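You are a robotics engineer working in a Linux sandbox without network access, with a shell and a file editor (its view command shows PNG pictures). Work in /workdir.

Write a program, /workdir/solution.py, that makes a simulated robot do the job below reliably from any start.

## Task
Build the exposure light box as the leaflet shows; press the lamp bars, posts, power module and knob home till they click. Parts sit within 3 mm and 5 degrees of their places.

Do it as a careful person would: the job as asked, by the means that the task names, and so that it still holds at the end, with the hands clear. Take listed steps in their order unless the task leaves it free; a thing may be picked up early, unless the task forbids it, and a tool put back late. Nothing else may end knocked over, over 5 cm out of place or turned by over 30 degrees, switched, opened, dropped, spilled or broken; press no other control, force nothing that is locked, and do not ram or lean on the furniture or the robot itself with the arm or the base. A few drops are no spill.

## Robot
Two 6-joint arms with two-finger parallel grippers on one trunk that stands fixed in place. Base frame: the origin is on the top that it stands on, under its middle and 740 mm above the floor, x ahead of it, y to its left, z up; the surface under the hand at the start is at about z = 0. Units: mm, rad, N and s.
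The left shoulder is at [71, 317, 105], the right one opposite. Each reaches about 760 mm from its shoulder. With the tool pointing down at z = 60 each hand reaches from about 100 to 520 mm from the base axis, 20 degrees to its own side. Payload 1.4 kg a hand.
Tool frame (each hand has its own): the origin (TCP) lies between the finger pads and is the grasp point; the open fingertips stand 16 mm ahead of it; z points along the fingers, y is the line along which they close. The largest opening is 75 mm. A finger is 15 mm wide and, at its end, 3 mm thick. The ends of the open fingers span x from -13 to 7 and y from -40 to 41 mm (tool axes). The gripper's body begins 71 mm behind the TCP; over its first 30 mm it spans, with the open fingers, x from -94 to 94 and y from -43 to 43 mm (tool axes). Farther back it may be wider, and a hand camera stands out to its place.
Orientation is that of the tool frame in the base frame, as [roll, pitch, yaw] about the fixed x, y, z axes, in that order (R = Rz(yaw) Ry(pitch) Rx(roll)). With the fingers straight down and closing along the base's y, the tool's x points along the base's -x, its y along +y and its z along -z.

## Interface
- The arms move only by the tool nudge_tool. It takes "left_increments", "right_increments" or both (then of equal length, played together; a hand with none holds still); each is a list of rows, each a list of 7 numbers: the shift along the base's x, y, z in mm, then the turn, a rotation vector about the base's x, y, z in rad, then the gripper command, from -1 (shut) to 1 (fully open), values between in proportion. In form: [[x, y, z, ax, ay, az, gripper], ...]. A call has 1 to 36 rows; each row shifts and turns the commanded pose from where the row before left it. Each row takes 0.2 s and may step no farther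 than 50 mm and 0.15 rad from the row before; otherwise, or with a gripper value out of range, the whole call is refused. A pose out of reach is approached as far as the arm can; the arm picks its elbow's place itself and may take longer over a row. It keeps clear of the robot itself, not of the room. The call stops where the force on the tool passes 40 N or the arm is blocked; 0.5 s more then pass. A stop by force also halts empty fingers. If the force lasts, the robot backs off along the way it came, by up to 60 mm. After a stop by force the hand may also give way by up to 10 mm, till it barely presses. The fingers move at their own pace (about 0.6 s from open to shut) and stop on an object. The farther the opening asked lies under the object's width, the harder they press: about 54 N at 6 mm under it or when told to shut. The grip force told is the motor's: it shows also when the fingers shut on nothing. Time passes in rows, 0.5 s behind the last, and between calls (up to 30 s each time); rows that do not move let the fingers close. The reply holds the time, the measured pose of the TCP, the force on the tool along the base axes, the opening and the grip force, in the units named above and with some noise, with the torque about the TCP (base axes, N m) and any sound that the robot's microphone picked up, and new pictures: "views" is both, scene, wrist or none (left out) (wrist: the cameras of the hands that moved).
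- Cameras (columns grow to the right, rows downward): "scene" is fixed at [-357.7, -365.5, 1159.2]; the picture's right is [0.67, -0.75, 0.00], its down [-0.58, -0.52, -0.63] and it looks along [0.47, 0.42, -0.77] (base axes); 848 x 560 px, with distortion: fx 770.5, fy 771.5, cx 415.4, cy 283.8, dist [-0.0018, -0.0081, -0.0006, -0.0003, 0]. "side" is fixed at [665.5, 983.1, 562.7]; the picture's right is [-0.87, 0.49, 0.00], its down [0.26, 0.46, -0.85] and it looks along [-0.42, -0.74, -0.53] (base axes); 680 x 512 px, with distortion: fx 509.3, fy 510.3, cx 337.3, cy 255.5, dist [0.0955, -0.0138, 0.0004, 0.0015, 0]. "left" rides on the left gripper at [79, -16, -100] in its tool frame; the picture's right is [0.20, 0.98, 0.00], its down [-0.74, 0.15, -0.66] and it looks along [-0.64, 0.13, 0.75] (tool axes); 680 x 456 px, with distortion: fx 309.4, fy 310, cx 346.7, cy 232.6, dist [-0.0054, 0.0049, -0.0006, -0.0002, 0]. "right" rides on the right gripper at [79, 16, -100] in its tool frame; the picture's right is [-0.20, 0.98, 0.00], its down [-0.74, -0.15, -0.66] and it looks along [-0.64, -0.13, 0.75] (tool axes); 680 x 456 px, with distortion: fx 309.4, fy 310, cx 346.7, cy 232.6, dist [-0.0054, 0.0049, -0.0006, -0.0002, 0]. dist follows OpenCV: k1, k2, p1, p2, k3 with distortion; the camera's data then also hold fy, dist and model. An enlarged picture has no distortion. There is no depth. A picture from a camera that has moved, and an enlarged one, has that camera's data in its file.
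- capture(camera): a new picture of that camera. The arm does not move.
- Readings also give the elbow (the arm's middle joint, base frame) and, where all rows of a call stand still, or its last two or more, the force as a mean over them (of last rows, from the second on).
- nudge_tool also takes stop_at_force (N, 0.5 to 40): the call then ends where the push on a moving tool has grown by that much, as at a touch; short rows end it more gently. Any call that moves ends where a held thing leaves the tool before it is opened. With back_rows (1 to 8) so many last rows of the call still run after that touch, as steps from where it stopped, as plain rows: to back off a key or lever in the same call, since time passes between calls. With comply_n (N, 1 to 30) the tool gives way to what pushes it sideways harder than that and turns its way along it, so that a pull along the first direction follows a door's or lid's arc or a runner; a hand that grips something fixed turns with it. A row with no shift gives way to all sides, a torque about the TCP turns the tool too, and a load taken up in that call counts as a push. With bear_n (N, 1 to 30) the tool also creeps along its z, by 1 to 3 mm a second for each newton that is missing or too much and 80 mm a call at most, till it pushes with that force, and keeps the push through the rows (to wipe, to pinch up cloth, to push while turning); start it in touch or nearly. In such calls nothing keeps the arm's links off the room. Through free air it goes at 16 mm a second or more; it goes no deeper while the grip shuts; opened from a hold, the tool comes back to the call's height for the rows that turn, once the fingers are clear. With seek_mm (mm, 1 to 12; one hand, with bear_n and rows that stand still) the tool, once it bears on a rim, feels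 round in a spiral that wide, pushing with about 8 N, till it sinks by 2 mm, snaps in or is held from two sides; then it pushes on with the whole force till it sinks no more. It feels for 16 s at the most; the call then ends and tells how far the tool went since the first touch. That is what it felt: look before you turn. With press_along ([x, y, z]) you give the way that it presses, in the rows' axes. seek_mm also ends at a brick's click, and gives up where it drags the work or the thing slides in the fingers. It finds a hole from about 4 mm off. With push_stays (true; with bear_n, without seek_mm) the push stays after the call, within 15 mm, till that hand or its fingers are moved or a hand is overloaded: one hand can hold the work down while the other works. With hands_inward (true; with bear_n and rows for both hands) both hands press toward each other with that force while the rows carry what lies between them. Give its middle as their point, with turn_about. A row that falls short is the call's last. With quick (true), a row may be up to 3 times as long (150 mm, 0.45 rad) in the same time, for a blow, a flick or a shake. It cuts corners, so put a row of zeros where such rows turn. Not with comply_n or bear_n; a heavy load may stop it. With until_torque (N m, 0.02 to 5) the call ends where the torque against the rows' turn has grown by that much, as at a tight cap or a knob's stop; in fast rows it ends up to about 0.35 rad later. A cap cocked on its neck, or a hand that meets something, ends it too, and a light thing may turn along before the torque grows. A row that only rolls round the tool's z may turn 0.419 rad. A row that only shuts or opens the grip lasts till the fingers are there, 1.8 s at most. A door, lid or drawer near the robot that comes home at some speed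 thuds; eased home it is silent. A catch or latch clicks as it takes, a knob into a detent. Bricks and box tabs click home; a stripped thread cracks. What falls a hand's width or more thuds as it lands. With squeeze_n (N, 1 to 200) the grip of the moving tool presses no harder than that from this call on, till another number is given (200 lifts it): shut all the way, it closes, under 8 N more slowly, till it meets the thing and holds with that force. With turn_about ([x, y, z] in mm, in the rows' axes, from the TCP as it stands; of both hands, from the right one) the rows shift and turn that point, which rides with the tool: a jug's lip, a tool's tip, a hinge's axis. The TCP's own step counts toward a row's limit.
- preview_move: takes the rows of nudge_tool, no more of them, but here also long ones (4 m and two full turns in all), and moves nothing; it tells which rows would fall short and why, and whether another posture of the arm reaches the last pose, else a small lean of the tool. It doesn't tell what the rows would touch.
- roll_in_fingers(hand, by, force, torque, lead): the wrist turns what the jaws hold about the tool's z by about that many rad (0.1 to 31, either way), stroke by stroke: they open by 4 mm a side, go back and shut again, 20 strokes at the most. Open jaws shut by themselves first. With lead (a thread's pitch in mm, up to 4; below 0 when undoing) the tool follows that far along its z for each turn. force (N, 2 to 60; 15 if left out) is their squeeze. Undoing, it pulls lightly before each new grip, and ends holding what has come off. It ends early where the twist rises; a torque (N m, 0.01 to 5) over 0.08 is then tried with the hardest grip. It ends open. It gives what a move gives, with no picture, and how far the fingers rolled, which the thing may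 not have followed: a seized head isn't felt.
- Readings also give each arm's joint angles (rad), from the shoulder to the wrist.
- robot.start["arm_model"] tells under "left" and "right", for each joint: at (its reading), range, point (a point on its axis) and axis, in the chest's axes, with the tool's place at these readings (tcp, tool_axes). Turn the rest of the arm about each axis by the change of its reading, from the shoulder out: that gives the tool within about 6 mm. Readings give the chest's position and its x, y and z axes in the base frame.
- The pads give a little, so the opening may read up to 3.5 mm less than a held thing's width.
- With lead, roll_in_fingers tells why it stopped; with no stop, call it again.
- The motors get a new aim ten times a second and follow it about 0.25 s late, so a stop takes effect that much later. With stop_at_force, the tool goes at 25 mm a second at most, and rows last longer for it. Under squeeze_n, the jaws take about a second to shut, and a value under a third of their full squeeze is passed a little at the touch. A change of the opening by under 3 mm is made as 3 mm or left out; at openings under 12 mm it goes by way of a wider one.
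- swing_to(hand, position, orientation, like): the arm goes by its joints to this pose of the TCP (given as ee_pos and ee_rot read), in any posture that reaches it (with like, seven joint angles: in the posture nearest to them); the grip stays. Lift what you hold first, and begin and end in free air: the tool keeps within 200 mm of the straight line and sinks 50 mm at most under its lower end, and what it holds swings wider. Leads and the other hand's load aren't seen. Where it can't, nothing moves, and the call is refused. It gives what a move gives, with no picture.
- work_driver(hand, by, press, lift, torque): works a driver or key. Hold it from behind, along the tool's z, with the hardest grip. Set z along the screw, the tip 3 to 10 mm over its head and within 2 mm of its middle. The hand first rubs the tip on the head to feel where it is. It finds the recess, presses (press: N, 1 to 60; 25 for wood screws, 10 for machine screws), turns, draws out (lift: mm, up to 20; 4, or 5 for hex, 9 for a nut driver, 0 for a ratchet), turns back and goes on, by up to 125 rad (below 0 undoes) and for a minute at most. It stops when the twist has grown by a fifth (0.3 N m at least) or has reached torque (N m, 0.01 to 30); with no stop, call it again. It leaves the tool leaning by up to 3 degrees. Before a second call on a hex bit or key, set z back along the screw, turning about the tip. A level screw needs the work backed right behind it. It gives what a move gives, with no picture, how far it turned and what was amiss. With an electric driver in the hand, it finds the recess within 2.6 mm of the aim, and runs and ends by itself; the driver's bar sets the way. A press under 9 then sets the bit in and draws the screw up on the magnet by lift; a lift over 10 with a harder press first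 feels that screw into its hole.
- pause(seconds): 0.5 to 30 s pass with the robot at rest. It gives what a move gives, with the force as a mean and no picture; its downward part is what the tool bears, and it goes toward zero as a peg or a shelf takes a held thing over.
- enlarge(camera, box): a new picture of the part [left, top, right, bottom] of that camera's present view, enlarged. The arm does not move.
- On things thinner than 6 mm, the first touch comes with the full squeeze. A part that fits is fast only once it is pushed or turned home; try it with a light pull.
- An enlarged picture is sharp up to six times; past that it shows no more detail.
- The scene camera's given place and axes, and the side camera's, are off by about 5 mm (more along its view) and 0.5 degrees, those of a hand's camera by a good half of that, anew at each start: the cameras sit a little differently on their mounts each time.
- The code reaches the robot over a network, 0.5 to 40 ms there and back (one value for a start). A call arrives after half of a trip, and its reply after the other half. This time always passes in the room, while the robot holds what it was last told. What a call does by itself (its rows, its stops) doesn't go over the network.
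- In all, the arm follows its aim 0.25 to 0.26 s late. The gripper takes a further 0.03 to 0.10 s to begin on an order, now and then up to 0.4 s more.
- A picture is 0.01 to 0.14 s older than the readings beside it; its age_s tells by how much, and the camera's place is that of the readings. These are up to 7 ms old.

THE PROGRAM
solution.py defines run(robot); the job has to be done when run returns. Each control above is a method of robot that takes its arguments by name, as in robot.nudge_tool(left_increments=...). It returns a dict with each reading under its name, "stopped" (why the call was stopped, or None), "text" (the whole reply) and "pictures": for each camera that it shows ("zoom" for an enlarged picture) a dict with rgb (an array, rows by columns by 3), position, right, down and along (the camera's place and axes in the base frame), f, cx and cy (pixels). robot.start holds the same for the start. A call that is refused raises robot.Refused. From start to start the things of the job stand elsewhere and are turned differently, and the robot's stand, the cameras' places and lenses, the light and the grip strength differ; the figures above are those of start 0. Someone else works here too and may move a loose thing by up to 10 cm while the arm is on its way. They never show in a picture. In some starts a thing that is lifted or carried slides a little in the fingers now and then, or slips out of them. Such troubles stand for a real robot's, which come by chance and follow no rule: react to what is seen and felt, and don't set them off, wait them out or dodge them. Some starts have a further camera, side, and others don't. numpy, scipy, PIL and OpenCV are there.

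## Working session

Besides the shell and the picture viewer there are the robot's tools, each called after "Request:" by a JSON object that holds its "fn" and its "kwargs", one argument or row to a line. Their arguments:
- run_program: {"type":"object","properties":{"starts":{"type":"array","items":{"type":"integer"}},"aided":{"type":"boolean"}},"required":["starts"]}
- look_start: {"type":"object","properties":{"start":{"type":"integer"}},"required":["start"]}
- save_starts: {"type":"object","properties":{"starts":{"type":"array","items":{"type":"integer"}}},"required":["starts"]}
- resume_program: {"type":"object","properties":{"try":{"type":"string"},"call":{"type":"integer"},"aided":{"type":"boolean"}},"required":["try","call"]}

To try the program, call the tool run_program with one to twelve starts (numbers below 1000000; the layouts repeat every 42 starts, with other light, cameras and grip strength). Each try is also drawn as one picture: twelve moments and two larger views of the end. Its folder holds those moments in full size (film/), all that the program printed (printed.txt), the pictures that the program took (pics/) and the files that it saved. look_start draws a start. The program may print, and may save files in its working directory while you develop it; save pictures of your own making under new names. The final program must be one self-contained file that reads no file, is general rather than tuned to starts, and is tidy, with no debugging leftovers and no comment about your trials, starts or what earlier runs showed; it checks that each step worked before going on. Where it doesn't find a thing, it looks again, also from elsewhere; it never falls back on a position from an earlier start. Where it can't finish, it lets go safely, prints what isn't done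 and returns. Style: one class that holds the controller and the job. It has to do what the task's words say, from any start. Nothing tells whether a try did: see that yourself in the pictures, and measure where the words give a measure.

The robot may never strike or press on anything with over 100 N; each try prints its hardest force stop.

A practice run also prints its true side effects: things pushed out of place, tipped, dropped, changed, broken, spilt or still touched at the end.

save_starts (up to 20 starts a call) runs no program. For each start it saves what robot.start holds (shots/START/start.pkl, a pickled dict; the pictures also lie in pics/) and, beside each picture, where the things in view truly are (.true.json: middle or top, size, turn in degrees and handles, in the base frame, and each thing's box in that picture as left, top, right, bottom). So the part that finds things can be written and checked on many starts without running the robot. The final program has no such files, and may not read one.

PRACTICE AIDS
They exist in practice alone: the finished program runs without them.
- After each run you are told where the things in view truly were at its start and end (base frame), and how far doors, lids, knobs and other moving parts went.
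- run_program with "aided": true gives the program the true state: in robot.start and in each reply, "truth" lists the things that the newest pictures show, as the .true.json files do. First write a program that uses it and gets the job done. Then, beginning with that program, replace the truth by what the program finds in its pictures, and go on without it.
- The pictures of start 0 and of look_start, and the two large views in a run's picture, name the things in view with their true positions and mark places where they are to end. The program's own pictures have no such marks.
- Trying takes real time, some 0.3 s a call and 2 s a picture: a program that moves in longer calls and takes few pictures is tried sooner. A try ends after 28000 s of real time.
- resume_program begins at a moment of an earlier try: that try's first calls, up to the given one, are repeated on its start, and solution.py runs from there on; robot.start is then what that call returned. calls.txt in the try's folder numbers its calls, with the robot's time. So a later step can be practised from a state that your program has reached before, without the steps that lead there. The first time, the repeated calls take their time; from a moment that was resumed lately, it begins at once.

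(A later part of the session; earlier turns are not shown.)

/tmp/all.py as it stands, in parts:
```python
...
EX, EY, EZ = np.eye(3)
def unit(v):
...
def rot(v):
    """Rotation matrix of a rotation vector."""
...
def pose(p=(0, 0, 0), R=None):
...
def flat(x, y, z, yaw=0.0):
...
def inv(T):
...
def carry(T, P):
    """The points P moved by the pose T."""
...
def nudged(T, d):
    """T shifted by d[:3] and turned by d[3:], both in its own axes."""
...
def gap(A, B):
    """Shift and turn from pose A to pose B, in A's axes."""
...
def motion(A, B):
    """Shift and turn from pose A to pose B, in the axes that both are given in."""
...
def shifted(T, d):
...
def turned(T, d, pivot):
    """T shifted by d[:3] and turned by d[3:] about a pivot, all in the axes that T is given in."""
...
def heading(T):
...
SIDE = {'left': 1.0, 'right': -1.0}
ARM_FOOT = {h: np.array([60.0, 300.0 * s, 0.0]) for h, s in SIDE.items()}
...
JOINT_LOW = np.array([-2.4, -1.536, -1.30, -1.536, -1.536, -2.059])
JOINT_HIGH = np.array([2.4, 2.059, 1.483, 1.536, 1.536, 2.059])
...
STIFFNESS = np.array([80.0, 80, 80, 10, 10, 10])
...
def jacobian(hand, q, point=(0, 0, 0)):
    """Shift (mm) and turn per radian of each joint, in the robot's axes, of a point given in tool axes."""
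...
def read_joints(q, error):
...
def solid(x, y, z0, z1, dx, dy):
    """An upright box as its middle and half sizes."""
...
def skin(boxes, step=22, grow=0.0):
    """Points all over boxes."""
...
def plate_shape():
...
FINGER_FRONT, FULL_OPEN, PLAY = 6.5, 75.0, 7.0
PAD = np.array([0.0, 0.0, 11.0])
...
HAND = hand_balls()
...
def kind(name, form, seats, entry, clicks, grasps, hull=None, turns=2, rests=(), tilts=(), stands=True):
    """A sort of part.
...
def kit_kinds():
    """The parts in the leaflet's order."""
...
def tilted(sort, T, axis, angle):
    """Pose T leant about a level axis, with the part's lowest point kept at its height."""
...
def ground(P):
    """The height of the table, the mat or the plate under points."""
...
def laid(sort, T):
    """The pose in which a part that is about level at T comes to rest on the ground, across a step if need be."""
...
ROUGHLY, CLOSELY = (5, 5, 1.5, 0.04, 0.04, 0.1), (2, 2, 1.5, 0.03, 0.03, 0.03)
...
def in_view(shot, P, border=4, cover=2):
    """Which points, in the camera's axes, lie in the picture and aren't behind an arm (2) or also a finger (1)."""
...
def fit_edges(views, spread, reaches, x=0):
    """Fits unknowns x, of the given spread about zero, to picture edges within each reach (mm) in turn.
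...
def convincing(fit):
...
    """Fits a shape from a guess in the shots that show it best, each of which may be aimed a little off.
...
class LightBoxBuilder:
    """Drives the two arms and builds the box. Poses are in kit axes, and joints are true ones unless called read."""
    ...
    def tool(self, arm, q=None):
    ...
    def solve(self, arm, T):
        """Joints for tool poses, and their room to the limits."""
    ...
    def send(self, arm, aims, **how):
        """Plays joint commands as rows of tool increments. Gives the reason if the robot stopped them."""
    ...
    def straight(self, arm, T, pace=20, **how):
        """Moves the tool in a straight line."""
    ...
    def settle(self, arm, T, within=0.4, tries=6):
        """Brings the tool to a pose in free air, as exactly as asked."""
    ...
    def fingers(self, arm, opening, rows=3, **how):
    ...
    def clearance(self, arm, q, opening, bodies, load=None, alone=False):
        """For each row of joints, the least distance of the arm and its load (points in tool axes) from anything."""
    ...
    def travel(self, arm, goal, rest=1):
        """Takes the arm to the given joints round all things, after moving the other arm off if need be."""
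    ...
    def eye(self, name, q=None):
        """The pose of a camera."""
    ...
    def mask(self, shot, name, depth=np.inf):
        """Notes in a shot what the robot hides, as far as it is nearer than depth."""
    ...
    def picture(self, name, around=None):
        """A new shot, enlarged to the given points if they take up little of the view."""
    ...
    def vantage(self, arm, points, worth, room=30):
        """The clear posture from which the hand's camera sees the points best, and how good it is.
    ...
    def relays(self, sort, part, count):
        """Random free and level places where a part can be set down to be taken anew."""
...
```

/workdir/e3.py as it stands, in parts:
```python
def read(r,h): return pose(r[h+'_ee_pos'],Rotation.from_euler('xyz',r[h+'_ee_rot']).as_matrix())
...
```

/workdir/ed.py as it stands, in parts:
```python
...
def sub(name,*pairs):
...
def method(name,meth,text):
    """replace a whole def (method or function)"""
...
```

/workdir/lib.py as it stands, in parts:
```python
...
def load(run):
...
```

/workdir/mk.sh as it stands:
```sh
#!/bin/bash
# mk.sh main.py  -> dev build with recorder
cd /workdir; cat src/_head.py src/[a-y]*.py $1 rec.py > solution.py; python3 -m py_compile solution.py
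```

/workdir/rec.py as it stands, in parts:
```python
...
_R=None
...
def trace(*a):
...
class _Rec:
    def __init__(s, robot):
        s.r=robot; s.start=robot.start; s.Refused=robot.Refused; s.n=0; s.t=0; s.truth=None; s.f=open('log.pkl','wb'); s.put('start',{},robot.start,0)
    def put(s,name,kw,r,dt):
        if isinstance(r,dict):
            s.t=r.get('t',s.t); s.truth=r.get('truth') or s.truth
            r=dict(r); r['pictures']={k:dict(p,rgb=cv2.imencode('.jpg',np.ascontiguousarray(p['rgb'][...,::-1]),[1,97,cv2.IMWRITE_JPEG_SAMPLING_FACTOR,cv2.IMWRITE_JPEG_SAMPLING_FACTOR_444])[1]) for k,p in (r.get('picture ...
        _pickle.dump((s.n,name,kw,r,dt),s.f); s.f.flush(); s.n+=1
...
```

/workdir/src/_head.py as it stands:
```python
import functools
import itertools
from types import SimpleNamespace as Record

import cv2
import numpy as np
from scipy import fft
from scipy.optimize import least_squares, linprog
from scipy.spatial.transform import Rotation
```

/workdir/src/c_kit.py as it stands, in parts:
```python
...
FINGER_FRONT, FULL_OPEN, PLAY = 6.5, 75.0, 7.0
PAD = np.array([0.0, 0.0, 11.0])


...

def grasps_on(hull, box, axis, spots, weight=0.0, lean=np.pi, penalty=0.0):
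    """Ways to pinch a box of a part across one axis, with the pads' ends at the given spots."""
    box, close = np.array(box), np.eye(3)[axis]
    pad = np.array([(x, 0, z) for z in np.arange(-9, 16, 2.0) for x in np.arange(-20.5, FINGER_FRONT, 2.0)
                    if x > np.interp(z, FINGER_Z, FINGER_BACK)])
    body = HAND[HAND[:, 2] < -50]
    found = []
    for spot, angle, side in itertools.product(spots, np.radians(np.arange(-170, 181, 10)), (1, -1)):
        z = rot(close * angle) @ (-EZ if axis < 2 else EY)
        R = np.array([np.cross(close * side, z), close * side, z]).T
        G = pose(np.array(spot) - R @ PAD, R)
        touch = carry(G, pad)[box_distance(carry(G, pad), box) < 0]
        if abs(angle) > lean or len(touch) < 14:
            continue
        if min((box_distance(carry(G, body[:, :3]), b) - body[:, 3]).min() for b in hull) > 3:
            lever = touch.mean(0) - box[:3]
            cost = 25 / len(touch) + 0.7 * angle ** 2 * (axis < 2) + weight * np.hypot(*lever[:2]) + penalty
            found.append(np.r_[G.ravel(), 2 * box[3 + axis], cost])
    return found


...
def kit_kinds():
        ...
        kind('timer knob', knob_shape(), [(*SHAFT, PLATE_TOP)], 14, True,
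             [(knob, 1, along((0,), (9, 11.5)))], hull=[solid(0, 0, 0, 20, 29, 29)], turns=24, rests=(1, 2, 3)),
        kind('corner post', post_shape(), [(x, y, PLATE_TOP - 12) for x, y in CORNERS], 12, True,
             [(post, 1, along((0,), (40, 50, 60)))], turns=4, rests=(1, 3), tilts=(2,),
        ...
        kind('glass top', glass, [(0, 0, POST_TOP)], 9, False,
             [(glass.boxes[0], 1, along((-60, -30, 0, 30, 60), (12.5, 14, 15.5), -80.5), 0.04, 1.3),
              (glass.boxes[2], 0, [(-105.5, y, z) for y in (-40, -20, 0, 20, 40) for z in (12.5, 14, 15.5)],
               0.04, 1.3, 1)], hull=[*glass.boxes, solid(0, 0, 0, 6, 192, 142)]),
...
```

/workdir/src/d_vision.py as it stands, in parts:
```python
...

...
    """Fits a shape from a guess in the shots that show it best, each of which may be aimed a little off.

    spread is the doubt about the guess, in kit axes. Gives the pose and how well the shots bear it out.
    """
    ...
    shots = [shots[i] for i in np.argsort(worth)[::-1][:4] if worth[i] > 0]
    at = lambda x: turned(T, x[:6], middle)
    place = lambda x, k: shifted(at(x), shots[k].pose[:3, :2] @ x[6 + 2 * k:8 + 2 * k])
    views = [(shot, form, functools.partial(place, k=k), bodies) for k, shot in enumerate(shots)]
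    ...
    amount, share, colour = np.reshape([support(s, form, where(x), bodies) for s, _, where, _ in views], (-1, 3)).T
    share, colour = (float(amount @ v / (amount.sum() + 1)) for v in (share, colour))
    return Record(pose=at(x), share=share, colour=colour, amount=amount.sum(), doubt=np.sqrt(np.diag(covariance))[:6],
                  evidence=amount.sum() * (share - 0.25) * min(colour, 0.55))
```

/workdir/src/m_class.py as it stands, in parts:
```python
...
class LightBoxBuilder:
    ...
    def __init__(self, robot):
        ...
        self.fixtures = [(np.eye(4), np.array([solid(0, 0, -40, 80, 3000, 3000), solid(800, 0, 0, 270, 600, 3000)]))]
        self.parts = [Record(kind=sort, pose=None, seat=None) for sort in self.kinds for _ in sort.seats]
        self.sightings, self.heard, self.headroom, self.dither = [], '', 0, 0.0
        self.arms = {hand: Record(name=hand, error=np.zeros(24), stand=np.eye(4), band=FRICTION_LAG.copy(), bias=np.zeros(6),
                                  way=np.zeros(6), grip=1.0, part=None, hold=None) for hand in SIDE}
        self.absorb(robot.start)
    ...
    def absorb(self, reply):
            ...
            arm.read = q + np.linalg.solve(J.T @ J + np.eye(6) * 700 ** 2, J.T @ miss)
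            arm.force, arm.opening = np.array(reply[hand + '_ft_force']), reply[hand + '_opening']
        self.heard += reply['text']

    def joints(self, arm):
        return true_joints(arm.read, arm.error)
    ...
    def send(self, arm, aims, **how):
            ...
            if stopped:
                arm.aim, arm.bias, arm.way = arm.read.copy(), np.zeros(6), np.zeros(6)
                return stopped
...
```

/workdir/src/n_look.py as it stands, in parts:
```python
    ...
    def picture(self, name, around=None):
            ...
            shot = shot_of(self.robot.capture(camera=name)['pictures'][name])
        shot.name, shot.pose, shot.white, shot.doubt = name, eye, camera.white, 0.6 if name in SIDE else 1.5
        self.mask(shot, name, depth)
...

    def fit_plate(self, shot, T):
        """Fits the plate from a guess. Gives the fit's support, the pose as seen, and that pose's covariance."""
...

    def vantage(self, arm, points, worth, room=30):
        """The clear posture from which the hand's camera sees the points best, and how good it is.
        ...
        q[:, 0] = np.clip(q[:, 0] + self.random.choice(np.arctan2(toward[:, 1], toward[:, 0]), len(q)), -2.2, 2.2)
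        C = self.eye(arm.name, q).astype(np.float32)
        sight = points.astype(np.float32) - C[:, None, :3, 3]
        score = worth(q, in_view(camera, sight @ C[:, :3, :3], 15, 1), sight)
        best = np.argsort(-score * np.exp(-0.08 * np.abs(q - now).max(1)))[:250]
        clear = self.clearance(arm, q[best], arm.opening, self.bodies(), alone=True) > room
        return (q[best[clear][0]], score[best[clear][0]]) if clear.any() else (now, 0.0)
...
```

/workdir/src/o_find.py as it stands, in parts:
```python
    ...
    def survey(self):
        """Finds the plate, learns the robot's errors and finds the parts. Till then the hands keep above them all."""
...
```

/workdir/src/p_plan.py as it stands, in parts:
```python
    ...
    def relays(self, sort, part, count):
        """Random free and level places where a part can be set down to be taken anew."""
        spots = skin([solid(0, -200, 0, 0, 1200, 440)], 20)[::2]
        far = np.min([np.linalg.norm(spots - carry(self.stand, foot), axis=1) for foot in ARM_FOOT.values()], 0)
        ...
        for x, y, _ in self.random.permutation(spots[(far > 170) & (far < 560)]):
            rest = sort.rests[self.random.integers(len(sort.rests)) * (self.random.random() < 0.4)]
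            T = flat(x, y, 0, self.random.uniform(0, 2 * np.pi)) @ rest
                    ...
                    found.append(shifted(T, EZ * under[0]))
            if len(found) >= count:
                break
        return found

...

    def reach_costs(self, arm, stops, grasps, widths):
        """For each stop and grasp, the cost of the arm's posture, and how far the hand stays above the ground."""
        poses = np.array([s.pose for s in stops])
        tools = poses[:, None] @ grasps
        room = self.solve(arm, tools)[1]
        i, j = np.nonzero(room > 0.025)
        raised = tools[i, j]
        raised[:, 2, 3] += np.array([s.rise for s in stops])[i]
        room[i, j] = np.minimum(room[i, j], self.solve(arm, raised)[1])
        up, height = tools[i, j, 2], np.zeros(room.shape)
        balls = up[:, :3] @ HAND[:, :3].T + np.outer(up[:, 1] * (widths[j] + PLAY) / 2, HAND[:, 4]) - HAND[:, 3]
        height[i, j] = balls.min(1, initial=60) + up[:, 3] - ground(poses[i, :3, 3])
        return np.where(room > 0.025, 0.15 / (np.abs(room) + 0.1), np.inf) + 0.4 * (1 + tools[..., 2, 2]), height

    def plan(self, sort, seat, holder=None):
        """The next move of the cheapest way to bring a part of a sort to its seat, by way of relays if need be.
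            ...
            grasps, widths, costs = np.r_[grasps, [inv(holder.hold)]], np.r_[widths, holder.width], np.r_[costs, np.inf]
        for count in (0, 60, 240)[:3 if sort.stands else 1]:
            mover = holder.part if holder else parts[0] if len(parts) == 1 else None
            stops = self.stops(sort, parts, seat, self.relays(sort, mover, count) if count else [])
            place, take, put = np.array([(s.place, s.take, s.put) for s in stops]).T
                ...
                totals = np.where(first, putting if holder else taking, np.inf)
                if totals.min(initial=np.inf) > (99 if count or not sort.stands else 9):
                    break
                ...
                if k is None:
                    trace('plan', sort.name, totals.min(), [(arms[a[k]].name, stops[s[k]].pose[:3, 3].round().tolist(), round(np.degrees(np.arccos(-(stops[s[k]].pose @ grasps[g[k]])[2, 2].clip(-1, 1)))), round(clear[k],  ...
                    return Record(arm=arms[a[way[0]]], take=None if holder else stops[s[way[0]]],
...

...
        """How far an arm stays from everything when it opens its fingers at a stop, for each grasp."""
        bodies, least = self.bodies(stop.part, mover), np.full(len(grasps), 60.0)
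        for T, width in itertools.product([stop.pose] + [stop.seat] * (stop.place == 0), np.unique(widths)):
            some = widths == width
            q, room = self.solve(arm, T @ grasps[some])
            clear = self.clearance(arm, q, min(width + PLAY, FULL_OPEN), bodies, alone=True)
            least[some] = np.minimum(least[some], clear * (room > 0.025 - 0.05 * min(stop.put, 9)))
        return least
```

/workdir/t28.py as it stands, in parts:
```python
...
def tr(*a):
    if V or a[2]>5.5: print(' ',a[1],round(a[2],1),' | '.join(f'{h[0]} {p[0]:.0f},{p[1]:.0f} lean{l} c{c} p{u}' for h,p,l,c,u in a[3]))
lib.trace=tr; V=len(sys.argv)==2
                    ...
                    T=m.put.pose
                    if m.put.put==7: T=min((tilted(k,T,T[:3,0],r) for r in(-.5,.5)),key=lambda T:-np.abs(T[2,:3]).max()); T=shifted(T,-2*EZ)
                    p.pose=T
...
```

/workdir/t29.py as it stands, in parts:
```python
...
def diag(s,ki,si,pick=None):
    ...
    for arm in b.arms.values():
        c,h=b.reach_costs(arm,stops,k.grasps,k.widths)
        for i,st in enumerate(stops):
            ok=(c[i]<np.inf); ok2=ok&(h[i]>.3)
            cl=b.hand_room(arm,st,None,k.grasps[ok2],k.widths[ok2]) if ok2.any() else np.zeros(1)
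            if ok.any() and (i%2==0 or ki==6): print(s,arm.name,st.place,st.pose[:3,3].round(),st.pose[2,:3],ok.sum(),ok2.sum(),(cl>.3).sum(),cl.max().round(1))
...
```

```bash
cd /workdir && python3 - <<'E'
from ed import *
sub('c_kit',"along((-60, -30, 0, 30, 60), (12.5, 14, 15.5), -80.5), 0.04, 1.3)","along((-76, -40, 0, 40, 76), (12.5, 14, 15.5), -80.5), 0.04, 1.3)","for y in (-40, -20, 0, 20, 40)","for y in (-52, -26, 0, 26, 52)")
method('p_plan','stops','''
    def stops(self, sort, parts, seat, relays, twists):
        """The poses at which a hand may take or put a part on its way, with what each costs.

        Each belongs to a place, of which 0 is the seat. With a twist, the fingers meet the part askew and right it.
        """
        found = []

        def add(place, T, rise, take=np.inf, put=np.inf, part=None, twist=np.zeros(3)):
            found.extend(Record(place=place, pose=T @ turn, seat=seat @ turn, rise=rise, take=take, put=put,
                                part=part, twist=twist) for turn in sort.turns)

        for tilt in sort.tilts:
            add(0, tilted(sort, shifted(seat, EZ * sort.entry), EX, tilt), 6, put=25 * tilt + 0.5 * (tilt > 0))
        for (k, part), (roll, yaw) in itertools.product(enumerate(parts, 1), twists):
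            add(k, part.pose, 22, take=25 * abs(roll) + 14 * abs(yaw), part=part, twist=np.array([roll, 0, yaw]))
        for k, T in enumerate(relays, 1 + len(parts)):
            add(k, T, 15, take=0, put=4 + 2 * (T[2, 2] < 0.7))
            for roll in (-0.55, 0.55) if len(sort.rests) == 4 and len(sort.turns) == 2 else ():
                add(k, shifted(tilted(sort, T, T[:3, 0], roll), EZ * 2), 15, put=7)
        return found
''')
method('p_plan','reach_costs','''
    def reach_costs(self, arm, stops, grasps, widths):
        """For each stop and grasp, the cost of the arm's posture, and how far the hand stays above the ground."""
        tools = np.array([tools_at(s.pose, grasps, s.twist) for s in stops])
        rise, floor, skew = np.array([(s.rise, min(ground(s.pose[:3, 3]), s.pose[2, 3]), s.twist[2]) for s in stops]).T
        room = self.solve(arm, tools)[1]
        i, j = np.nonzero(room > 0.025)
        raised, up, height = tools[i, j], tools[i, j, 2], np.zeros(room.shape)
        raised[:, 2, 3] += rise[i]
        room[i, j] = np.minimum(room[i, j], self.solve(arm, raised)[1])
        balls = up[:, :3] @ HAND[:, :3].T + np.outer(up[:, 1] * opening_for(widths[j], skew[i]) / 2, HAND[:, 4])
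        height[i, j] = (balls - HAND[:, 3]).min(1, initial=60) + up[:, 3] - floor[i]
        return np.where(room > 0.025, 0.15 / (np.abs(room) + 0.1), np.inf) + 0.6 * (1 + tools[..., 2, 2]), height
''')
method('p_plan','hand_room','''
    def hand_room(self, arm, stop, mover, grasps, widths):
        """How far an arm stays from everything when it opens its fingers at a stop, for each grasp."""
        bodies, least = self.bodies(stop.part, mover), np.full(len(grasps), 60.0)
        sunk = pose(stop.seat[:3, 3], stop.pose[:3, :3])
        for T, width in itertools.product([stop.pose] + [sunk] * (stop.place == 0), np.unique(widths)):
            some = widths == width
            q, room = self.solve(arm, tools_at(T, grasps[some], stop.twist))
            clear = self.clearance(arm, q, opening_for(width, stop.twist[2]), bodies, alone=True)
            least[some] = np.minimum(least[some], clear * (room > 0.025))
        return least
''')
sub('p_plan',"""        for count in (0, 60, 240)[:3 if sort.stands else 1]:
""","""        for count, twists, enough in ((0, TWISTS[:1], 8), (60, TWISTS, 25), (200, TWISTS, 99)):
""","self.relays(sort, mover, count) if count else [])","self.relays(sort, mover, count * sort.stands), twists)",
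"> (99 if count or not sort.stands else 9):","> enough:",
"""            if len(found) >= count:
                break
""","","""            rest = sort.rests[self""","""            if len(found) >= count:
                break
            rest = sort.rests[self""","round(stops[s[k]].put, 1))","round(stops[s[k]].put, 1) if stops[s[k]].part is None else stops[s[k]].twist.tolist())")
sub('c_kit',"def grasps_on(",'''def opening_for(width, skew=0.0):
    return np.minimum(width / np.cos(skew) + 22 * np.abs(np.tan(skew)) + PLAY, FULL_OPEN)


def tools_at(T, grasps, twist):
    """Tool poses of grasps on a part at pose T, rolled and turned about their pads by a twist."""
    tools = T @ grasps
    if twist.any():
        pads = tools[:, :3] @ np.r_[PAD, 1]
        roll = Rotation.from_rotvec(twist[0] * unit(np.cross(tools[:, :3, 1], EZ))).as_matrix()
        tools[:, :3, :3] = rot(EZ * twist[2]) @ roll @ tools[:, :3, :3]
        tools[:, :3, 3] = pads - tools[:, :3, :3] @ PAD
    return tools


def grasps_on(''',"PAD = np.array([0.0, 0.0, 11.0])","PAD = np.array([0.0, 0.0, 11.0])\nTWISTS = list(itertools.product((0, 0.11, -0.11, 0.22, -0.22), (0, 0.3, -0.3, 0.6, -0.6)))")
sub('t28.py',"a[2]>5.5","a[2]>(5.5 if 'long' not in a[1] else 8)","(-.5,.5)","(-.55,.55)")
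E
(python3 t28.py $(seq 0 14) > /tmp/a 2>&1 &  python3 t28.py $(seq 15 29) > /tmp/b 2>&1; wait; cat /tmp/a /tmp/b | grep -v time | sed 's/ \[array.*//g' | tr '\n' ' ' | sed 's/   /\n/g')
```

```text
0
long wall 9.0 l -290,-143 lean10 c17.3 p[0, 0, 0] | l 0,80 lean19 c21.7 p7.5 1
lamp bar 6.8 l 431,-51 lean40 c1.4 p[0.11, 0.0, 0.0] | l 0,-54 lean40 c2.0 p0.0 2
lamp bar 22.0 r 465,-14 lean30 c5.0 p[0, 0, 0] | r 364,-305 lean30 c5.0 p6 | r 364,-305 lean0 c7.8 p6 | r 443,-420 lean58 c0.9 p7 | r 443,-420 lean0 c9.3 p4 | r 0,-54 lean0 c4.3 p0.0
lamp bar 13.0 r 364,-305 lean0 c7.8 p[0, 0, 0] | r 246,-305 lean58 c0.9 p7 | r 246,-305 lean0 c9.3 p4 | r 0,-54 lean0 c4.3 p0.0 3 4 5 6 7 8 9 10 11
glass top 10.9 l -350,59 lean50 c1.8 p[-0.22, 0.0, 0.0] | l 0,0 lean50 c12.7 p0.0 12 13
lamp bar 14.8 r 487,-81 lean36 c2.0 p[0.22, 0.0, 0.3] | r 0,-54 lean40 c2.0 p0.0
long wall 8.4 r -290,-143 lean30 c16.4 p[0, 0, 0] | r 0,80 lean32 c19.7 p6.2 14 15 16 17
lamp bar 7.9 r 489,7 lean14 c9.0 p[0, 0, 0] | r 502,-267 lean10 c5.5 p4 | l 502,-267 lean0 c9.3 p4 | l 0,-54 lean0 c4.3 p0.0 18 19 20 21 22 23 24 25
long wall 8.1 l -290,-143 lean60 c4.6 p[0, 0, 0] | l 0,80 lean61 c4.3 p4.9 26 27
lamp bar 8.0 r 384,91 lean20 c4.9 p[0, 0, 0] | r 285,-286 lean20 c4.9 p4 | l 285,-286 lean0 c9.3 p4 | l 0,-54 lean0 c4.3 p0.0 28
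lamp bar 13.0 l 455,-211 lean0 c6.4 p[0, 0, 0] | l -266,-286 lean58 c0.9 p7 | l -266,-286 lean0 c9.3 p4 | l 0,-54 lean0 c4.3 p0.0 29 
```

```bash
cd /workdir && python3 - <<'E'
from ed import *
sub('p_plan',"solid(0, -200, 0, 0, 1200, 440)","solid(0, -170, 0, 0, 1200, 420)")
sub('d_vision',"def examine(form, T, shots, bodies, spread):","def examine(form, T, shots, bodies, spread, frame=None):",
"spread is the doubt about the guess, in kit axes. Gives","spread is the doubt about the guess, in the frame or else about the shape's middle in kit axes.\n    Gives",
"    at = lambda x: turned(T, x[:6], middle)\n","    frame = pose(middle) if frame is None else frame\n    local = inv(frame) @ T\n    at = lambda x: nudged(frame, x[:6]) @ local\n",
"amount=amount.sum(), doubt=np.sqrt(np.diag(covariance))[:6],","amount=amount.sum(), doubt=np.sqrt(np.diag(covariance))[:6], views=[(s.name, round(a), round(h, 2), x[6 + 2 * k:8 + 2 * k].round(1).tolist()) for k, (s, a, h) in enumerate(zip(shots, amount, shares))],",
"    share, colour = (float","    shares = share.tolist()\n    share, colour = (float")
sub('n_look',"def vantage(self, arm, points, worth, room=30):","def vantage(self, arm, points, worth, room, near=None, alone=True):",
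"""        C = self.eye(arm.name, q).astype""","""        if near is not None:
            scatter = self.random.normal(size=q.shape) * self.random.uniform(0.03, 0.4, (len(q), 1)) * (0.4, 1, 1, 1, 1, 1)
            q = np.clip(near + scatter, JOINT_LOW + 0.1, JOINT_HIGH - 0.1)
        C = self.eye(arm.name, q).astype""","self.bodies(), alone=True) > room","self.bodies(), alone=alone) > room",
"""        best = np.argsort(-score""","""        score *= self.tool(arm, q)[:, 2, 3] > room + 25
        best = np.argsort(-score""",
"    def fit_plate(",'''    def pictures(self, names, points, margin):
        """Shots of the points and their surroundings, from the named cameras and the fixed ones that see them."""
        around = np.vstack([points + margin * step for step in (EX, -EX, EY, -EY)])
        shots = []
        for name, camera in self.cameras.items():
            camera.pose = self.eye(name)
            P = carry(inv(camera.pose), points)
            self.mask(camera, name, P[:, 2].mean())
            if (name in names or name not in SIDE) and in_view(camera, P).mean() > 0.1:
                shots.append(self.register(self.picture(name, around), points.mean(0)))
        return shots

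    def register(self, shot, spot):
        """Corrects a shot's pose by what it shows of the plate, and notes the doubt that is left at a spot."""
        hiding = [(p.pose, p.kind.hull + (0, 0, 0, 0.6, 0.6, 0.6)) for p in self.parts if p.pose is not None]
        place = lambda x: turned(np.eye(4), x, spot)
        x, covariance = fit_edges([(shot, self.plate, place, hiding)], [shot.doubt] * 3 + [0.003] * 3, (2, 1, 0.5, 0))
        shot.pose = inv(place(x)) @ shot.pose
        across = shot.pose[:3, :2]
        shot.doubt = 0.1 + np.sqrt(np.linalg.eigvalsh(across.T @ covariance[:3, :3] @ across).max())
        shot.note = x[:3].round(1).tolist(), round(shot.doubt, 2)
        return shot

    def fit_plate(''',"0.6 if name in SIDE else 1.5","0.8 if name in SIDE else 1.5")
sub('m_class',"""reply[hand + '_opening']
""","""reply[hand + '_opening']
            if arm.part:
                arm.part.pose = self.tool(arm) @ arm.hold
""","way=np.zeros(6), grip=1.0, part=None, hold=None)","way=np.zeros(6), lead=np.zeros(6), grip=1.0, part=None, hold=None, width=0.0)",
"Record(kind=sort, pose=None, seat=None)","Record(kind=sort, pose=None, seat=None, seen_by=None)",
"arm.aim, arm.bias, arm.way = arm.read.copy(), np.zeros(6), np.zeros(6)","arm.aim, (arm.bias, arm.way, arm.lead) = arm.read.copy(), np.zeros((3, 6))")
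method('m_class','follow','''
    def follow(self, arm, path, rest=1, force=None):
        """Goes along joints given row by row, leading each joint by its friction.

        With a force, the soft joints are led further, so that the fingertips come to push with it.
        Without one the tool is in free air, and what it falls short by is made up for from then on.
        """
        path = np.asarray(path)
        push = np.zeros(3) if force is None else force @ arm.stand[:3, :3] / 1000
        leads = np.linspace(arm.lead, push @ jacobian(arm.name, path[-1], PAD)[:3] / STIFFNESS, len(path) + 1)[1:]
        aims, way, last, start = [], arm.way, arm.read, arm.read
        for goal, lead in zip(read_joints(path, arm.error), leads):
            moving = np.abs(goal - last) > 3e-4
            way, last = np.where(moving, np.sign(goal - last), way), np.where(moving, goal, last)
            aims.append(last + arm.bias + way * arm.band + lead)
        stopped = self.send(arm, aims + aims[-1:] * rest)
        if stopped:
            raise RuntimeError(f'the {arm.name} arm was stopped: {stopped}')
        if force is None:
            short = np.clip(last - arm.read, -0.04, 0.04)
            turned_back = (way * arm.way < 0) & (np.abs(last - start).max() < 0.05)
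            band = np.clip(arm.band + np.clip(0.25 * way * short, -0.001, 0.001) * turned_back, 0.001, 0.05)
            arm.bias, arm.band = arm.bias + short - way * (band - arm.band), band
        arm.way, arm.lead = way, leads[-1]
''')
open('src/q_handle.py','w').write('''
    # ------------------------------------------------------------ taking and putting

    def eased(self, arm, T):
        """The tool pose T, leant just so far that it is well within reach."""
        axis = unit(np.cross(T[:3, 3] - carry(arm.stand, ARM_FOOT[arm.name]), EZ))
        angles = np.array(sorted(np.linspace(-0.6, 0.6, 61), key=abs))
        options = np.array([turned(T, np.r_[0, 0, 0, axis * angle], carry(T, PAD)) for angle in angles])
        return options[np.argmax(np.minimum(self.solve(arm, options)[1], 0.03))]

    def rise(self, arm, height, pace=15):
        self.straight(arm, self.eased(arm, shifted(self.tool(arm), EZ * height)), pace)

    def come_over(self, arm, T, height):
        """Brings the tool from anywhere to a height above a pose."""
        self.travel(arm, self.solve(arm, self.eased(arm, shifted(T, EZ * height)))[0])

    def inspect(self, arm, part, T):
        """Looks at a part closely from near the tool pose T, and corrects its pose. Tells whether it is still there."""
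        sort, near = part.kind, self.solve(arm, self.eased(arm, shifted(T, EZ * 70)))[0]
        points = carry(part.pose, skin(sort.hull, 30, 6))

        def worth(q, seen, sight):
            far = np.linalg.norm(sight.mean(1), axis=1)
            return seen.mean(1) ** 3 / np.maximum(far, 200) * np.exp(-np.linalg.norm(q - near, axis=1))

        self.travel(arm, self.vantage(arm, points[::len(points) // 40 + 1], worth, 30, near)[0], rest=2)
        shots, bodies = self.pictures([arm.name], points, 15), self.bodies(part)
        middle = carry(part.pose, sort.middle)
        axis = part.pose[:3, 0] if abs(part.pose[2, 2]) > 0.7 else unit(np.cross(part.pose[:3, 2], EZ))
        rolls = [laid(sort, turned(part.pose, np.r_[0, 0, 0, axis * k * np.pi / 2], middle)) for k in (1, 2, 3)]
        fits = [examine(sort.form, T, shots, bodies, CLOSELY) for T in [part.pose] + rolls * (len(sort.rests) == 4)]
        fit = max(fits, key=credit)
        trace('inspect', sort.name, [round(f.evidence) for f in fits], fit.share, fit.colour, fit.views, 'moved', told(motion(part.pose, fit.pose)), 'true', off(self, sort, fit.pose))
        if convincing(fit):
            part.pose, part.seen_by = fit.pose, arm
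        return convincing(fit)

    def take(self, move):
        """Grips a part and lifts it."""
        arm, part = move.arm, move.take.part
        T = tools_at(move.take.pose, move.grasp[None], move.take.twist)[0]
        least, q = opening_for(move.width, move.take.twist[2]), self.solve(arm, T[None])[0]
        room = lambda opening: min(self.clearance(arm, q, opening, self.bodies(part), alone=True)[0], 3)
        self.fingers(arm, max(np.minimum(least + np.arange(8, -1, -2), FULL_OPEN), key=room), 1)
        height = carry(part.pose, part.kind.skin)[:, 2].max() - carry(T, PAD)[2] + 15
        self.come_over(arm, T, height + 12)
        self.settle(arm, self.eased(arm, shifted(T, EZ * height)), 1.2)
        self.straight(arm, shifted(T, EZ * 2), 10)
        self.settle(arm, T, 0.7, 3)
        trace('at grasp', told(gap(self.tool(arm), T)))
        self.fingers(arm, 0, 5)
        if abs(arm.opening - move.width + 1) > 3:
            raise RuntimeError(f'the fingers missed the {part.kind.name}')
        arm.part, arm.hold, arm.width, part.seen_by = part, inv(move.grasp), move.width, None
        self.rise(arm, move.take.rise, 8)
        self.rise(arm, 25)
        self.sight_hold(arm, (2.5, 0.7, 2.5, 0.02, 0.05, 0.02))

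    def sight_hold(self, arm, spread, watcher=None):
        """Measures how the part lies in the fingers. Gives the fit."""
        part = arm.part
        self.send(arm, [arm.aim])
        shots = self.pictures([arm.name, watcher], carry(part.pose, part.kind.skin), 35)
        fit = examine(part.kind.form, part.pose, shots, self.bodies(part), spread, self.tool(arm) @ pose(PAD))
        trace('hold', arm.opening, fit.share, fit.colour, fit.views, [s.note for s in shots], 'moved', told(motion(part.pose, fit.pose)), 'sd', told(fit.doubt), 'true', off(self, part.kind, fit.pose))
        if convincing(fit):
            part.pose, arm.hold = fit.pose, inv(self.tool(arm)) @ fit.pose
        return fit

    def release(self, arm):
        """Opens the fingers and draws them up and off the part."""
        part, arm.part = arm.part, None
        self.fingers(arm, opening_for(arm.width), 4)
        self.rise(arm, carry(part.pose, part.kind.skin)[:, 2].max() - carry(self.tool(arm), PAD)[2] + 12, 8)
        self.rise(arm, 20)
''')
open('rec.py','a').write('''
def told(d): return (np.asarray(d)*[1,1,1,57.3,57.3,57.3]).round(1).tolist()
def off(b,sort,T):
    """estimate minus truth (middle xyz, yaw), and true tilt"""
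    th=[t for t in (_R.truth or []) if t['name']==sort.name]
    if not th or not hasattr(b,'K'): return ''
    mid=sort.middle.copy(); mid[2]=th[0]['size'][2]/2; c=carry(T,mid)
    t=min(th,key=lambda t:np.linalg.norm(c-carry(b.K,t['centre']))); n=360/len(sort.turns)
    return (c-carry(b.K,t['centre'])).round(1).tolist(), round(float((np.degrees(heading(T)-heading(b.K))-t['yaw']+n/2)%n-n/2),1), t['tilt']
def tie_truth(b):
    A=[];B=[]
    for t in _R.seen.values():
        c=carry(b.arms['left'].stand,t['centre']); P=[carry(p.pose,p.kind.middle) for p in b.parts if p.kind.name==t['name'] and p.pose is not None]
        p=min(P,key=lambda p:np.linalg.norm(p-c)) if P else c+99
        if np.linalg.norm(p-c)<26: A.append(t['centre'][0]+1j*t['centre'][1]); B.append(p[0]+1j*p[1])
    if len(A)>3:
        A,B=np.array(A),np.array(B); w=np.ones(len(A))
        for _ in range(8):
            a,c=np.average(A,weights=w),np.average(B,weights=w); y=np.angle((w*(B-c)*(A-a).conj()).sum()); o=c-a*np.exp(1j*y); w=1/(1+abs(A*np.exp(1j*y)+o-B)**2)
        b.K=flat(o.real,o.imag,0,y)
def checkpoint(b):
    d={k:v for k,v in vars(b).items() if k!='robot'}
    d['cameras']={k:Record(**{a:v for a,v in vars(c).items() if a not in('image','gx','gy')}) for k,c in b.cameras.items()}
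    import gzip
    _pickle.dump(d,gzip.open(f'state_{_R.n-1}.gz','wb',1)); trace('CHECKPOINT')
def restore(robot,run,n):
    import gzip
    b=LightBoxBuilder.__new__(LightBoxBuilder); vars(b).update(_pickle.load(gzip.open(f'/workdir/runs/{run}/state_{n}.gz'))); b.robot=robot; _R.n=n+1
    b.plate,b.kinds=plate_shape(),kit_kinds()
    for p in b.parts: p.kind=next(k for k in b.kinds if k.name==p.kind.name)
    return b
''')
sub('rec.py',"s.truth=None;","s.truth=None; s.seen={};","s.truth=r.get('truth') or s.truth","s.truth=r.get('truth') or s.truth; s.last=r; s.seen.update({(t['name'],*t['centre']):t for t in s.truth or []})")
E
cat > e6.py <<'E'


def run(robot):
    b=LightBoxBuilder(robot); b.survey(); tie_truth(b); checkpoint(b)
    for p in b.parts: trace(p.kind.name,off(b,p.kind,p.pose))
    sort=b.kinds[0]; seat=sort.seats[1]
    m=b.plan(sort,seat); b.inspect(m.arm,m.take.part,m.take.pose@m.grasp); m=b.plan(sort,seat); arm=m.arm
    b.take(m); m=b.plan(sort,seat,arm)
    b.come_over(arm,m.put.pose@inv(arm.hold),25)
    for k in range(4):
        b.settle(arm,shifted(m.put.pose,EZ*4)@inv(arm.hold),0.3); trace('settled',told(motion(arm.part.pose,shifted(m.put.pose,EZ*4))))
        b.sight_hold(arm,(1,0.7,1,.015,.02,.015))
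    b.move=m; checkpoint(b)
E
./mk.sh e6.py
```

```text
(no output)
```

Request:
{"fn": "run_program", "kwargs": {
  "starts": [3],
  "aided": true
}}

```text
start 3: the program ran to its end; ended at 205 s after 119 calls; force stops 0; side effects: uv lamp0 is still touched; picture: runs/012_start3/film.png
truly, at the start (base frame, mm): short wall middle [184.0, 587.0, 41.0], turned -85.0 degrees; short wall middle [218.0, 590.0, 41.0], turned -85.0 degrees; long wall middle [252.0, 592.0, 41.0], turned -85.0 degrees; long wall middle [286.0, 595.0, 41.0], turned -85.0 degrees; glass top middle [403.0, 605.0, 17.0], turned -85.0 degrees; pressure lid middle [466.0, 63.0, 28.0], turned -85.0 degrees; lamp bar middle [186.0, 16.0, 14.0], turned -142.0 degrees; lamp bar middle [287.0, -52.0, 17.0], turned -169.0 degrees; lamp bar middle [319.0, 56.0, 17.0], turned -85.0 degrees; lamp bar middle [275.0, -197.0, 8.0], turned -33.0 degrees; corner post middle [276.0, -93.0, 52.0], turned -85.0 degrees; corner post middle [330.0, -88.0, 52.0], turned -85.0 degrees; corner post middle [385.0, -84.0, 52.0], turned -85.0 degrees; corner post middle [440.0, -79.0, 52.0], turned -85.0 degrees; power module middle [87.0, 453.0, 12.0], turned 19.0 degrees; timer knob middle [110.0, 111.0, 10.0], turned -24.0 degrees
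truly, at the end (base frame, mm): short wall middle [184.0, 587.0, 41.0], turned -85.0 degrees; short wall middle [218.0, 590.0, 41.0], turned -85.0 degrees; long wall middle [252.0, 592.0, 41.0], turned -85.0 degrees; long wall middle [286.0, 595.0, 41.0], turned -85.0 degrees; glass top middle [403.0, 605.0, 17.0], turned -85.0 degrees; pressure lid middle [466.0, 63.0, 28.0], turned -85.0 degrees; lamp bar middle [437.0, 317.0, 44.0], turned -85.0 degrees; lamp bar middle [287.0, -52.0, 17.0], turned -169.0 degrees; lamp bar middle [319.0, 56.0, 17.0], turned -85.0 degrees; lamp bar middle [275.0, -197.0, 8.0], turned -33.0 degrees; corner post middle [276.0, -93.0, 52.0], turned -85.0 degrees; corner post middle [330.0, -88.0, 52.0], turned -85.0 degrees; corner post middle [385.0, -84.0, 52.0], turned -85.0 degrees; corner post middle [440.0, -79.0, 52.0], turned -85.0 degrees; power module middle [87.0, 453.0, 12.0], turned 19.0 degrees; timer knob middle [110.0, 111.0, 10.0], turned -24.0 degrees
```

```bash
cd /workdir && grep -v "sight\|refit\|scan" runs/012_start3/trace.txt | sed 's/np.float64//g' | cut -c1-420; ls runs/012_start3/pics | tail -5; python3 mont.py m1.png 3 640 $(ls runs/012_start3/pics/*.png | tail -3)
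```

```text
[19 t43 c4] left [-0.   -0.91 -0.02 -2.99  0.83 -0.93] [-0.    0.04  0.01  0.36  0.48  0.14] [ 0.28 -2.63 -2.55] [-0.1  -0.07 -0.08] [-22.11   0.58   0.91] [ 0.16  0.3  -0.27] band [4. 5. 8. 7. 7. 5.]
[36 t81 c6] right [-0.    0.12  0.23 -0.52  1.62 -1.35] [-0.    0.03  0.04  0.21  0.11  0.19] [1.84 4.18 1.23] [-0.18  0.4   0.25] [-7.45 -2.08  0.9 ] [-0.24 -0.72 -0.26] band [4. 5. 8. 7. 7. 5.]
[38 t85 c6] scene 0.99 [ 0.69  0.98  8.38 -0.06 -0.22 -0.02]
[39 t85 c6] side 0.94 [-4.47 11.16  2.48  0.09  0.09 -0.04]
[58 t126 c12] found pressure lid 0.88 0.75 580.9 [254.79  25.2    9.57] [-0.  0.  1.]
[58 t126 c14] found glass top 0.71 0.71 1286.53 [-290.18    8.38    9.32] [-0. -0.  1.]
[58 t126 c16] found timer knob 0.92 0.99 112.42 [ 177.5  -324.38    0.05] [-0.02 -0.    1.  ]
[58 t126 c19] found power module 0.92 1.0 597.98 [-164.8  -318.9     0.11] [-0.    0.01  1.  ]
[58 t126 c23] found lamp bar 0.9 0.92 482.64 [ 278.8  -257.63    7.87] [-0.08  0.04  1.  ]
[58 t126 c23] found lamp bar 0.93 0.86 326.67 [ 249.93 -121.45    9.93] [-0.    0.02  1.  ]
[58 t126 c23] found lamp bar 0.92 0.74 306.75 [ 497.88 -188.23    1.16] [0.   0.01 1.  ]
[58 t126 c23] found lamp bar 0.78 0.8 359.93 [ 354.29 -164.67   10.21] [-0. -0.  1.]
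[58 t126 c25] rack 0.79 0.86 [-290.32 -160.66    9.14]
[58 t126 c26] rack 0.75 0.91 [394.82 -95.96   7.85]
[58 t126 c26] CHECKPOINT
[58 t126 c26] lamp bar ([-0.4, -1.3, 1.2], -0.2, 0)
[58 t126 c26] lamp bar ([-0.3, -0.6, 1.2], 0.1, 0)
[58 t126 c26] lamp bar ([0.1, 0.7, 0.9], -0.1, 0)
[58 t126 c26] lamp bar ([0.5, -0.1, 1.8], 0.5, 6)
[58 t126 c26] power module ([0.5, 0.7, 0.1], 0.0, 0)
[58 t126 c26] timer knob ([0.3, 1.3, 0.0], 3.2, 0)
[58 t126 c26] corner post ([0.3, -0.6, -1.5], 0.1, 0)
[58 t126 c26] corner post ([0.5, 0.2, -1.6], 0.1, 0)
[58 t126 c26] corner post ([-0.4, 0.0, -1.7], 0.1, 0)
[58 t126 c26] corner post ([-0.3, -0.2, -1.7], 0.1, 0)
[58 t126 c26] long wall ([-0.4, -0.2, -0.4], -0.2, 0)
[58 t126 c26] long wall ([-0.3, -0.3, -0.4], -0.2, 0)
[58 t126 c26] short wall ([0.3, 0.0, -0.3], -0.2, 0)
[58 t126 c26] short wall ([0.5, -0.1, -0.4], -0.2, 0)
[58 t126 c26] glass top ([-0.2, 0.3, 0.3], -0.1, 0)
[58 t126 c26] pressure lid ([-0.6, 0.4, 0.6], -0.1, 0)
[58 t126 c27] plan lamp bar 2.13 [('left', [279.0, -258.0, 8.0], 5, (16.0), [0, 0, 0]), ('left', [0.0, 18.0, 33.0], 0, (4.3), (0.0))]
[58 t126 c27] travel: no clear way for the left arm
[63 t157 c27] inspect lamp bar [187, -3, -3, 0] 0.87 0.85 [('left', 246, 0.79, [0.1, 0.8]), ('scene', 157, 0.99, [-0.8, 0.2]), ('side', 149, 0.86, [-1.4, 0.4])] moved [0.6, 0.5, 0.3, 0.2, -0.5, -0.2] true ([1.0, 0.4, 2.1], 0.4, 6)
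[63 t157 c28] plan lamp bar 2.13 [('left', [279.0, -257.0, 8.0], 5, (16.2), [0, 0, 0]), ('left', [0.0, 18.0, 33.0], 0, (4.3), (0.0))]
[71 t168 c28] at grasp [2.3, -2.7, 1.0, 0.6, 0.5, 0.0]
[78 t174 c28] hold 15.1 0.89 0.86 [('left', 173, 0.95, [-0.1, 0.2]), ('side', 135, 0.82, [-1.0, 0.7]), ('scene', 123, 0.9, [-0.5, 0.6])] [([0.0, 0.0, 0.0], (1.6)), ([0.0, 0.0, 0.0], (0.9)), ([0.0, 0.0, 0.0], (1.6))] moved [-2.0, 1.9, -0.7, -0.2, 1.8, 0.3] sd [0.5, 0.5, 0.5, 0.3, 0.1, 0.1] true ([0.6, 0.5, 1.6], -0.3, 5)
[78 t174 c29] plan lamp bar 0.63 [('left', [0.0, 18.0, 33.0], 2, (4.9), (0.0))]
[85 t184 c29] settled [-0.0, -0.6, 0.2, -0.1, 0.3, 0.1]
[89 t185 c29] hold 15.1 0.93 0.9 [('scene', 210, 0.93, [-0.0, -0.0]), ('left', 172, 0.97, [-0.1, 0.0]), ('side', 161, 0.88, [-0.3, -0.0])] [([-0.0, 0.0, 0.0], (0.18)), ([-0.5, -0.0, -0.0], (0.17)), ([-0.0, -0.0, -0.0], (0.28))] moved [0.7, 0.1, 0.1, -0.1, -0.2, -0.1] sd [0.1, 0.1, 0.1, 0.2, 0.1, 0.1] true ([-0.3, 0.3, 1.0], -0.3, 1)
[95 t191 c29] settled [0.6, 2.2, 0.0, 0.4, -0.1, -0.2]
[99 t192 c30] hold 15.1 0.9 0.91 [('scene', 210, 0.9, [-0.0, 0.0]), ('left', 174, 0.96, [-0.1, 0.0]), ('side', 161, 0.85, [-0.3, -0.1])] [([0.0, 0.2, -0.0], (0.18)), ([-0.2, 0.1, 0.2], (0.17)), ([-0.1, -0.0, 0.0], (0.28))] moved [-0.2, -0.1, -0.3, 0.1, -0.1, -0.0] sd [0.1, 0.1, 0.1, 0.3, 0.1, 0.1] true ([0.5, 0.2, 1.5], 0.1, 0)
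[105 t198 c30] settled [-0.2, 0.1, 0.3, 0.1, -0.1, -0.0]
[109 t198 c30] hold 15.1 0.92 0.91 [('scene', 207, 0.92, [-0.1, -0.0]), ('left', 172, 0.96, [-0.1, 0.0]), ('side', 160, 0.87, [-0.3, -0.1])] [([-0.0, 0.1, 0.0], (0.18)), ([0.4, -0.2, 0.1], (0.17)), ([-0.0, -0.0, -0.0], (0.28))] moved [-0.7, 0.2, 0.2, 0.0, 0.0, 0.1] sd [0.1, 0.1, 0.1, 0.2, 0.1, 0.1] true ([-0.3, 0.7, 0.9], 0.0, 0)
[115 t204 c30] settled [0.6, -0.1, 0.0, 0.1, -0.0, -0.0]
[119 t205 c30] hold 15.1 0.93 0.91 [('scene', 210, 0.92, [-0.0, 0.0]), ('left', 174, 0.97, [-0.1, 0.1]), ('side', 162, 0.9, [-0.2, -0.1])] [([0.0, 0.2, -0.0], (0.18)), ([-0.5, 0.1, 0.1], (0.17)), ([-0.1, -0.0, 0.0], (0.28))] moved [0.9, -0.2, -0.1, 0.1, 0.0, -0.1] sd [0.1, 0.1, 0.1, 0.2, 0.1, 0.1] true ([0.4, 0.4, 0.9], -0.2, 0)
[119 t205 c30] CHECKPOINT
139_zoom.png
140_zoom.json
140_zoom.png
141_zoom.json
141_zoom.png
```

View /workdir/m1.png

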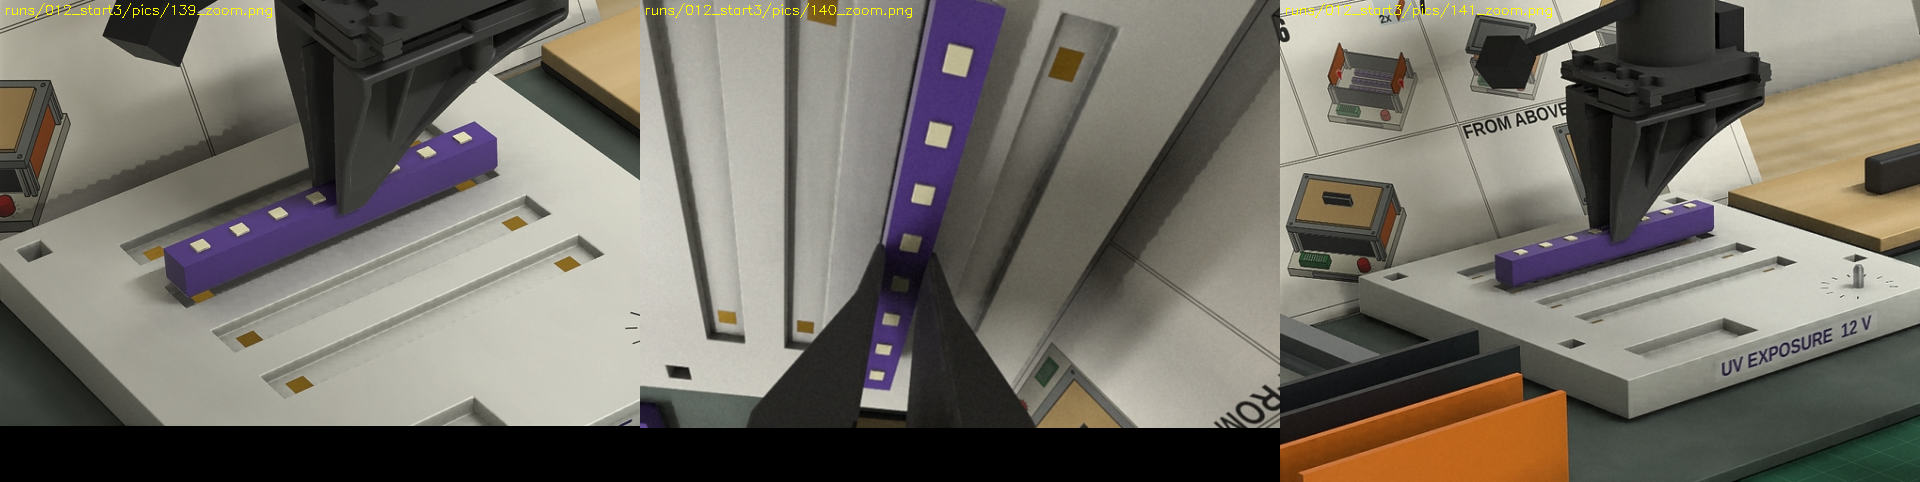

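```bash
cd /workdir && cat > e7.py <<'E'


def run(robot):
    b=restore(robot,'012_start3',119); arm=b.arms['left']; b.rise(arm,22); a0=arm.aim.copy(); out=[]
    S=np.array([1,1,-1,2,2,2])*1e-3
    seq=list(np.arange(0,12,1.5))+list(np.arange(12,-12,-1.5))+list(np.arange(-12,6,1.5))
    for u in seq:
        b.send(arm,[a0+S*u]); r1=arm.read.copy(); b.send(arm,[arm.aim]*2)
        arm.part.pose=b.tool(arm)@arm.hold
        sh=b.pictures(['left'],carry(arm.part.pose,arm.part.kind.skin),60); f=examine(arm.part.kind.form,arm.part.pose,sh,b.bodies(arm.part),CLOSELY)
        out.append((u,r1,arm.read.copy(),motion(arm.part.pose,f.pose),motion(b.eye('left'),[s for s in sh if s.name=='left'][0].pose)))
    _pickle.dump((a0,out),open('steps.pkl','wb'))
E
./mk.sh e7.py
```

```text
(no output)
```

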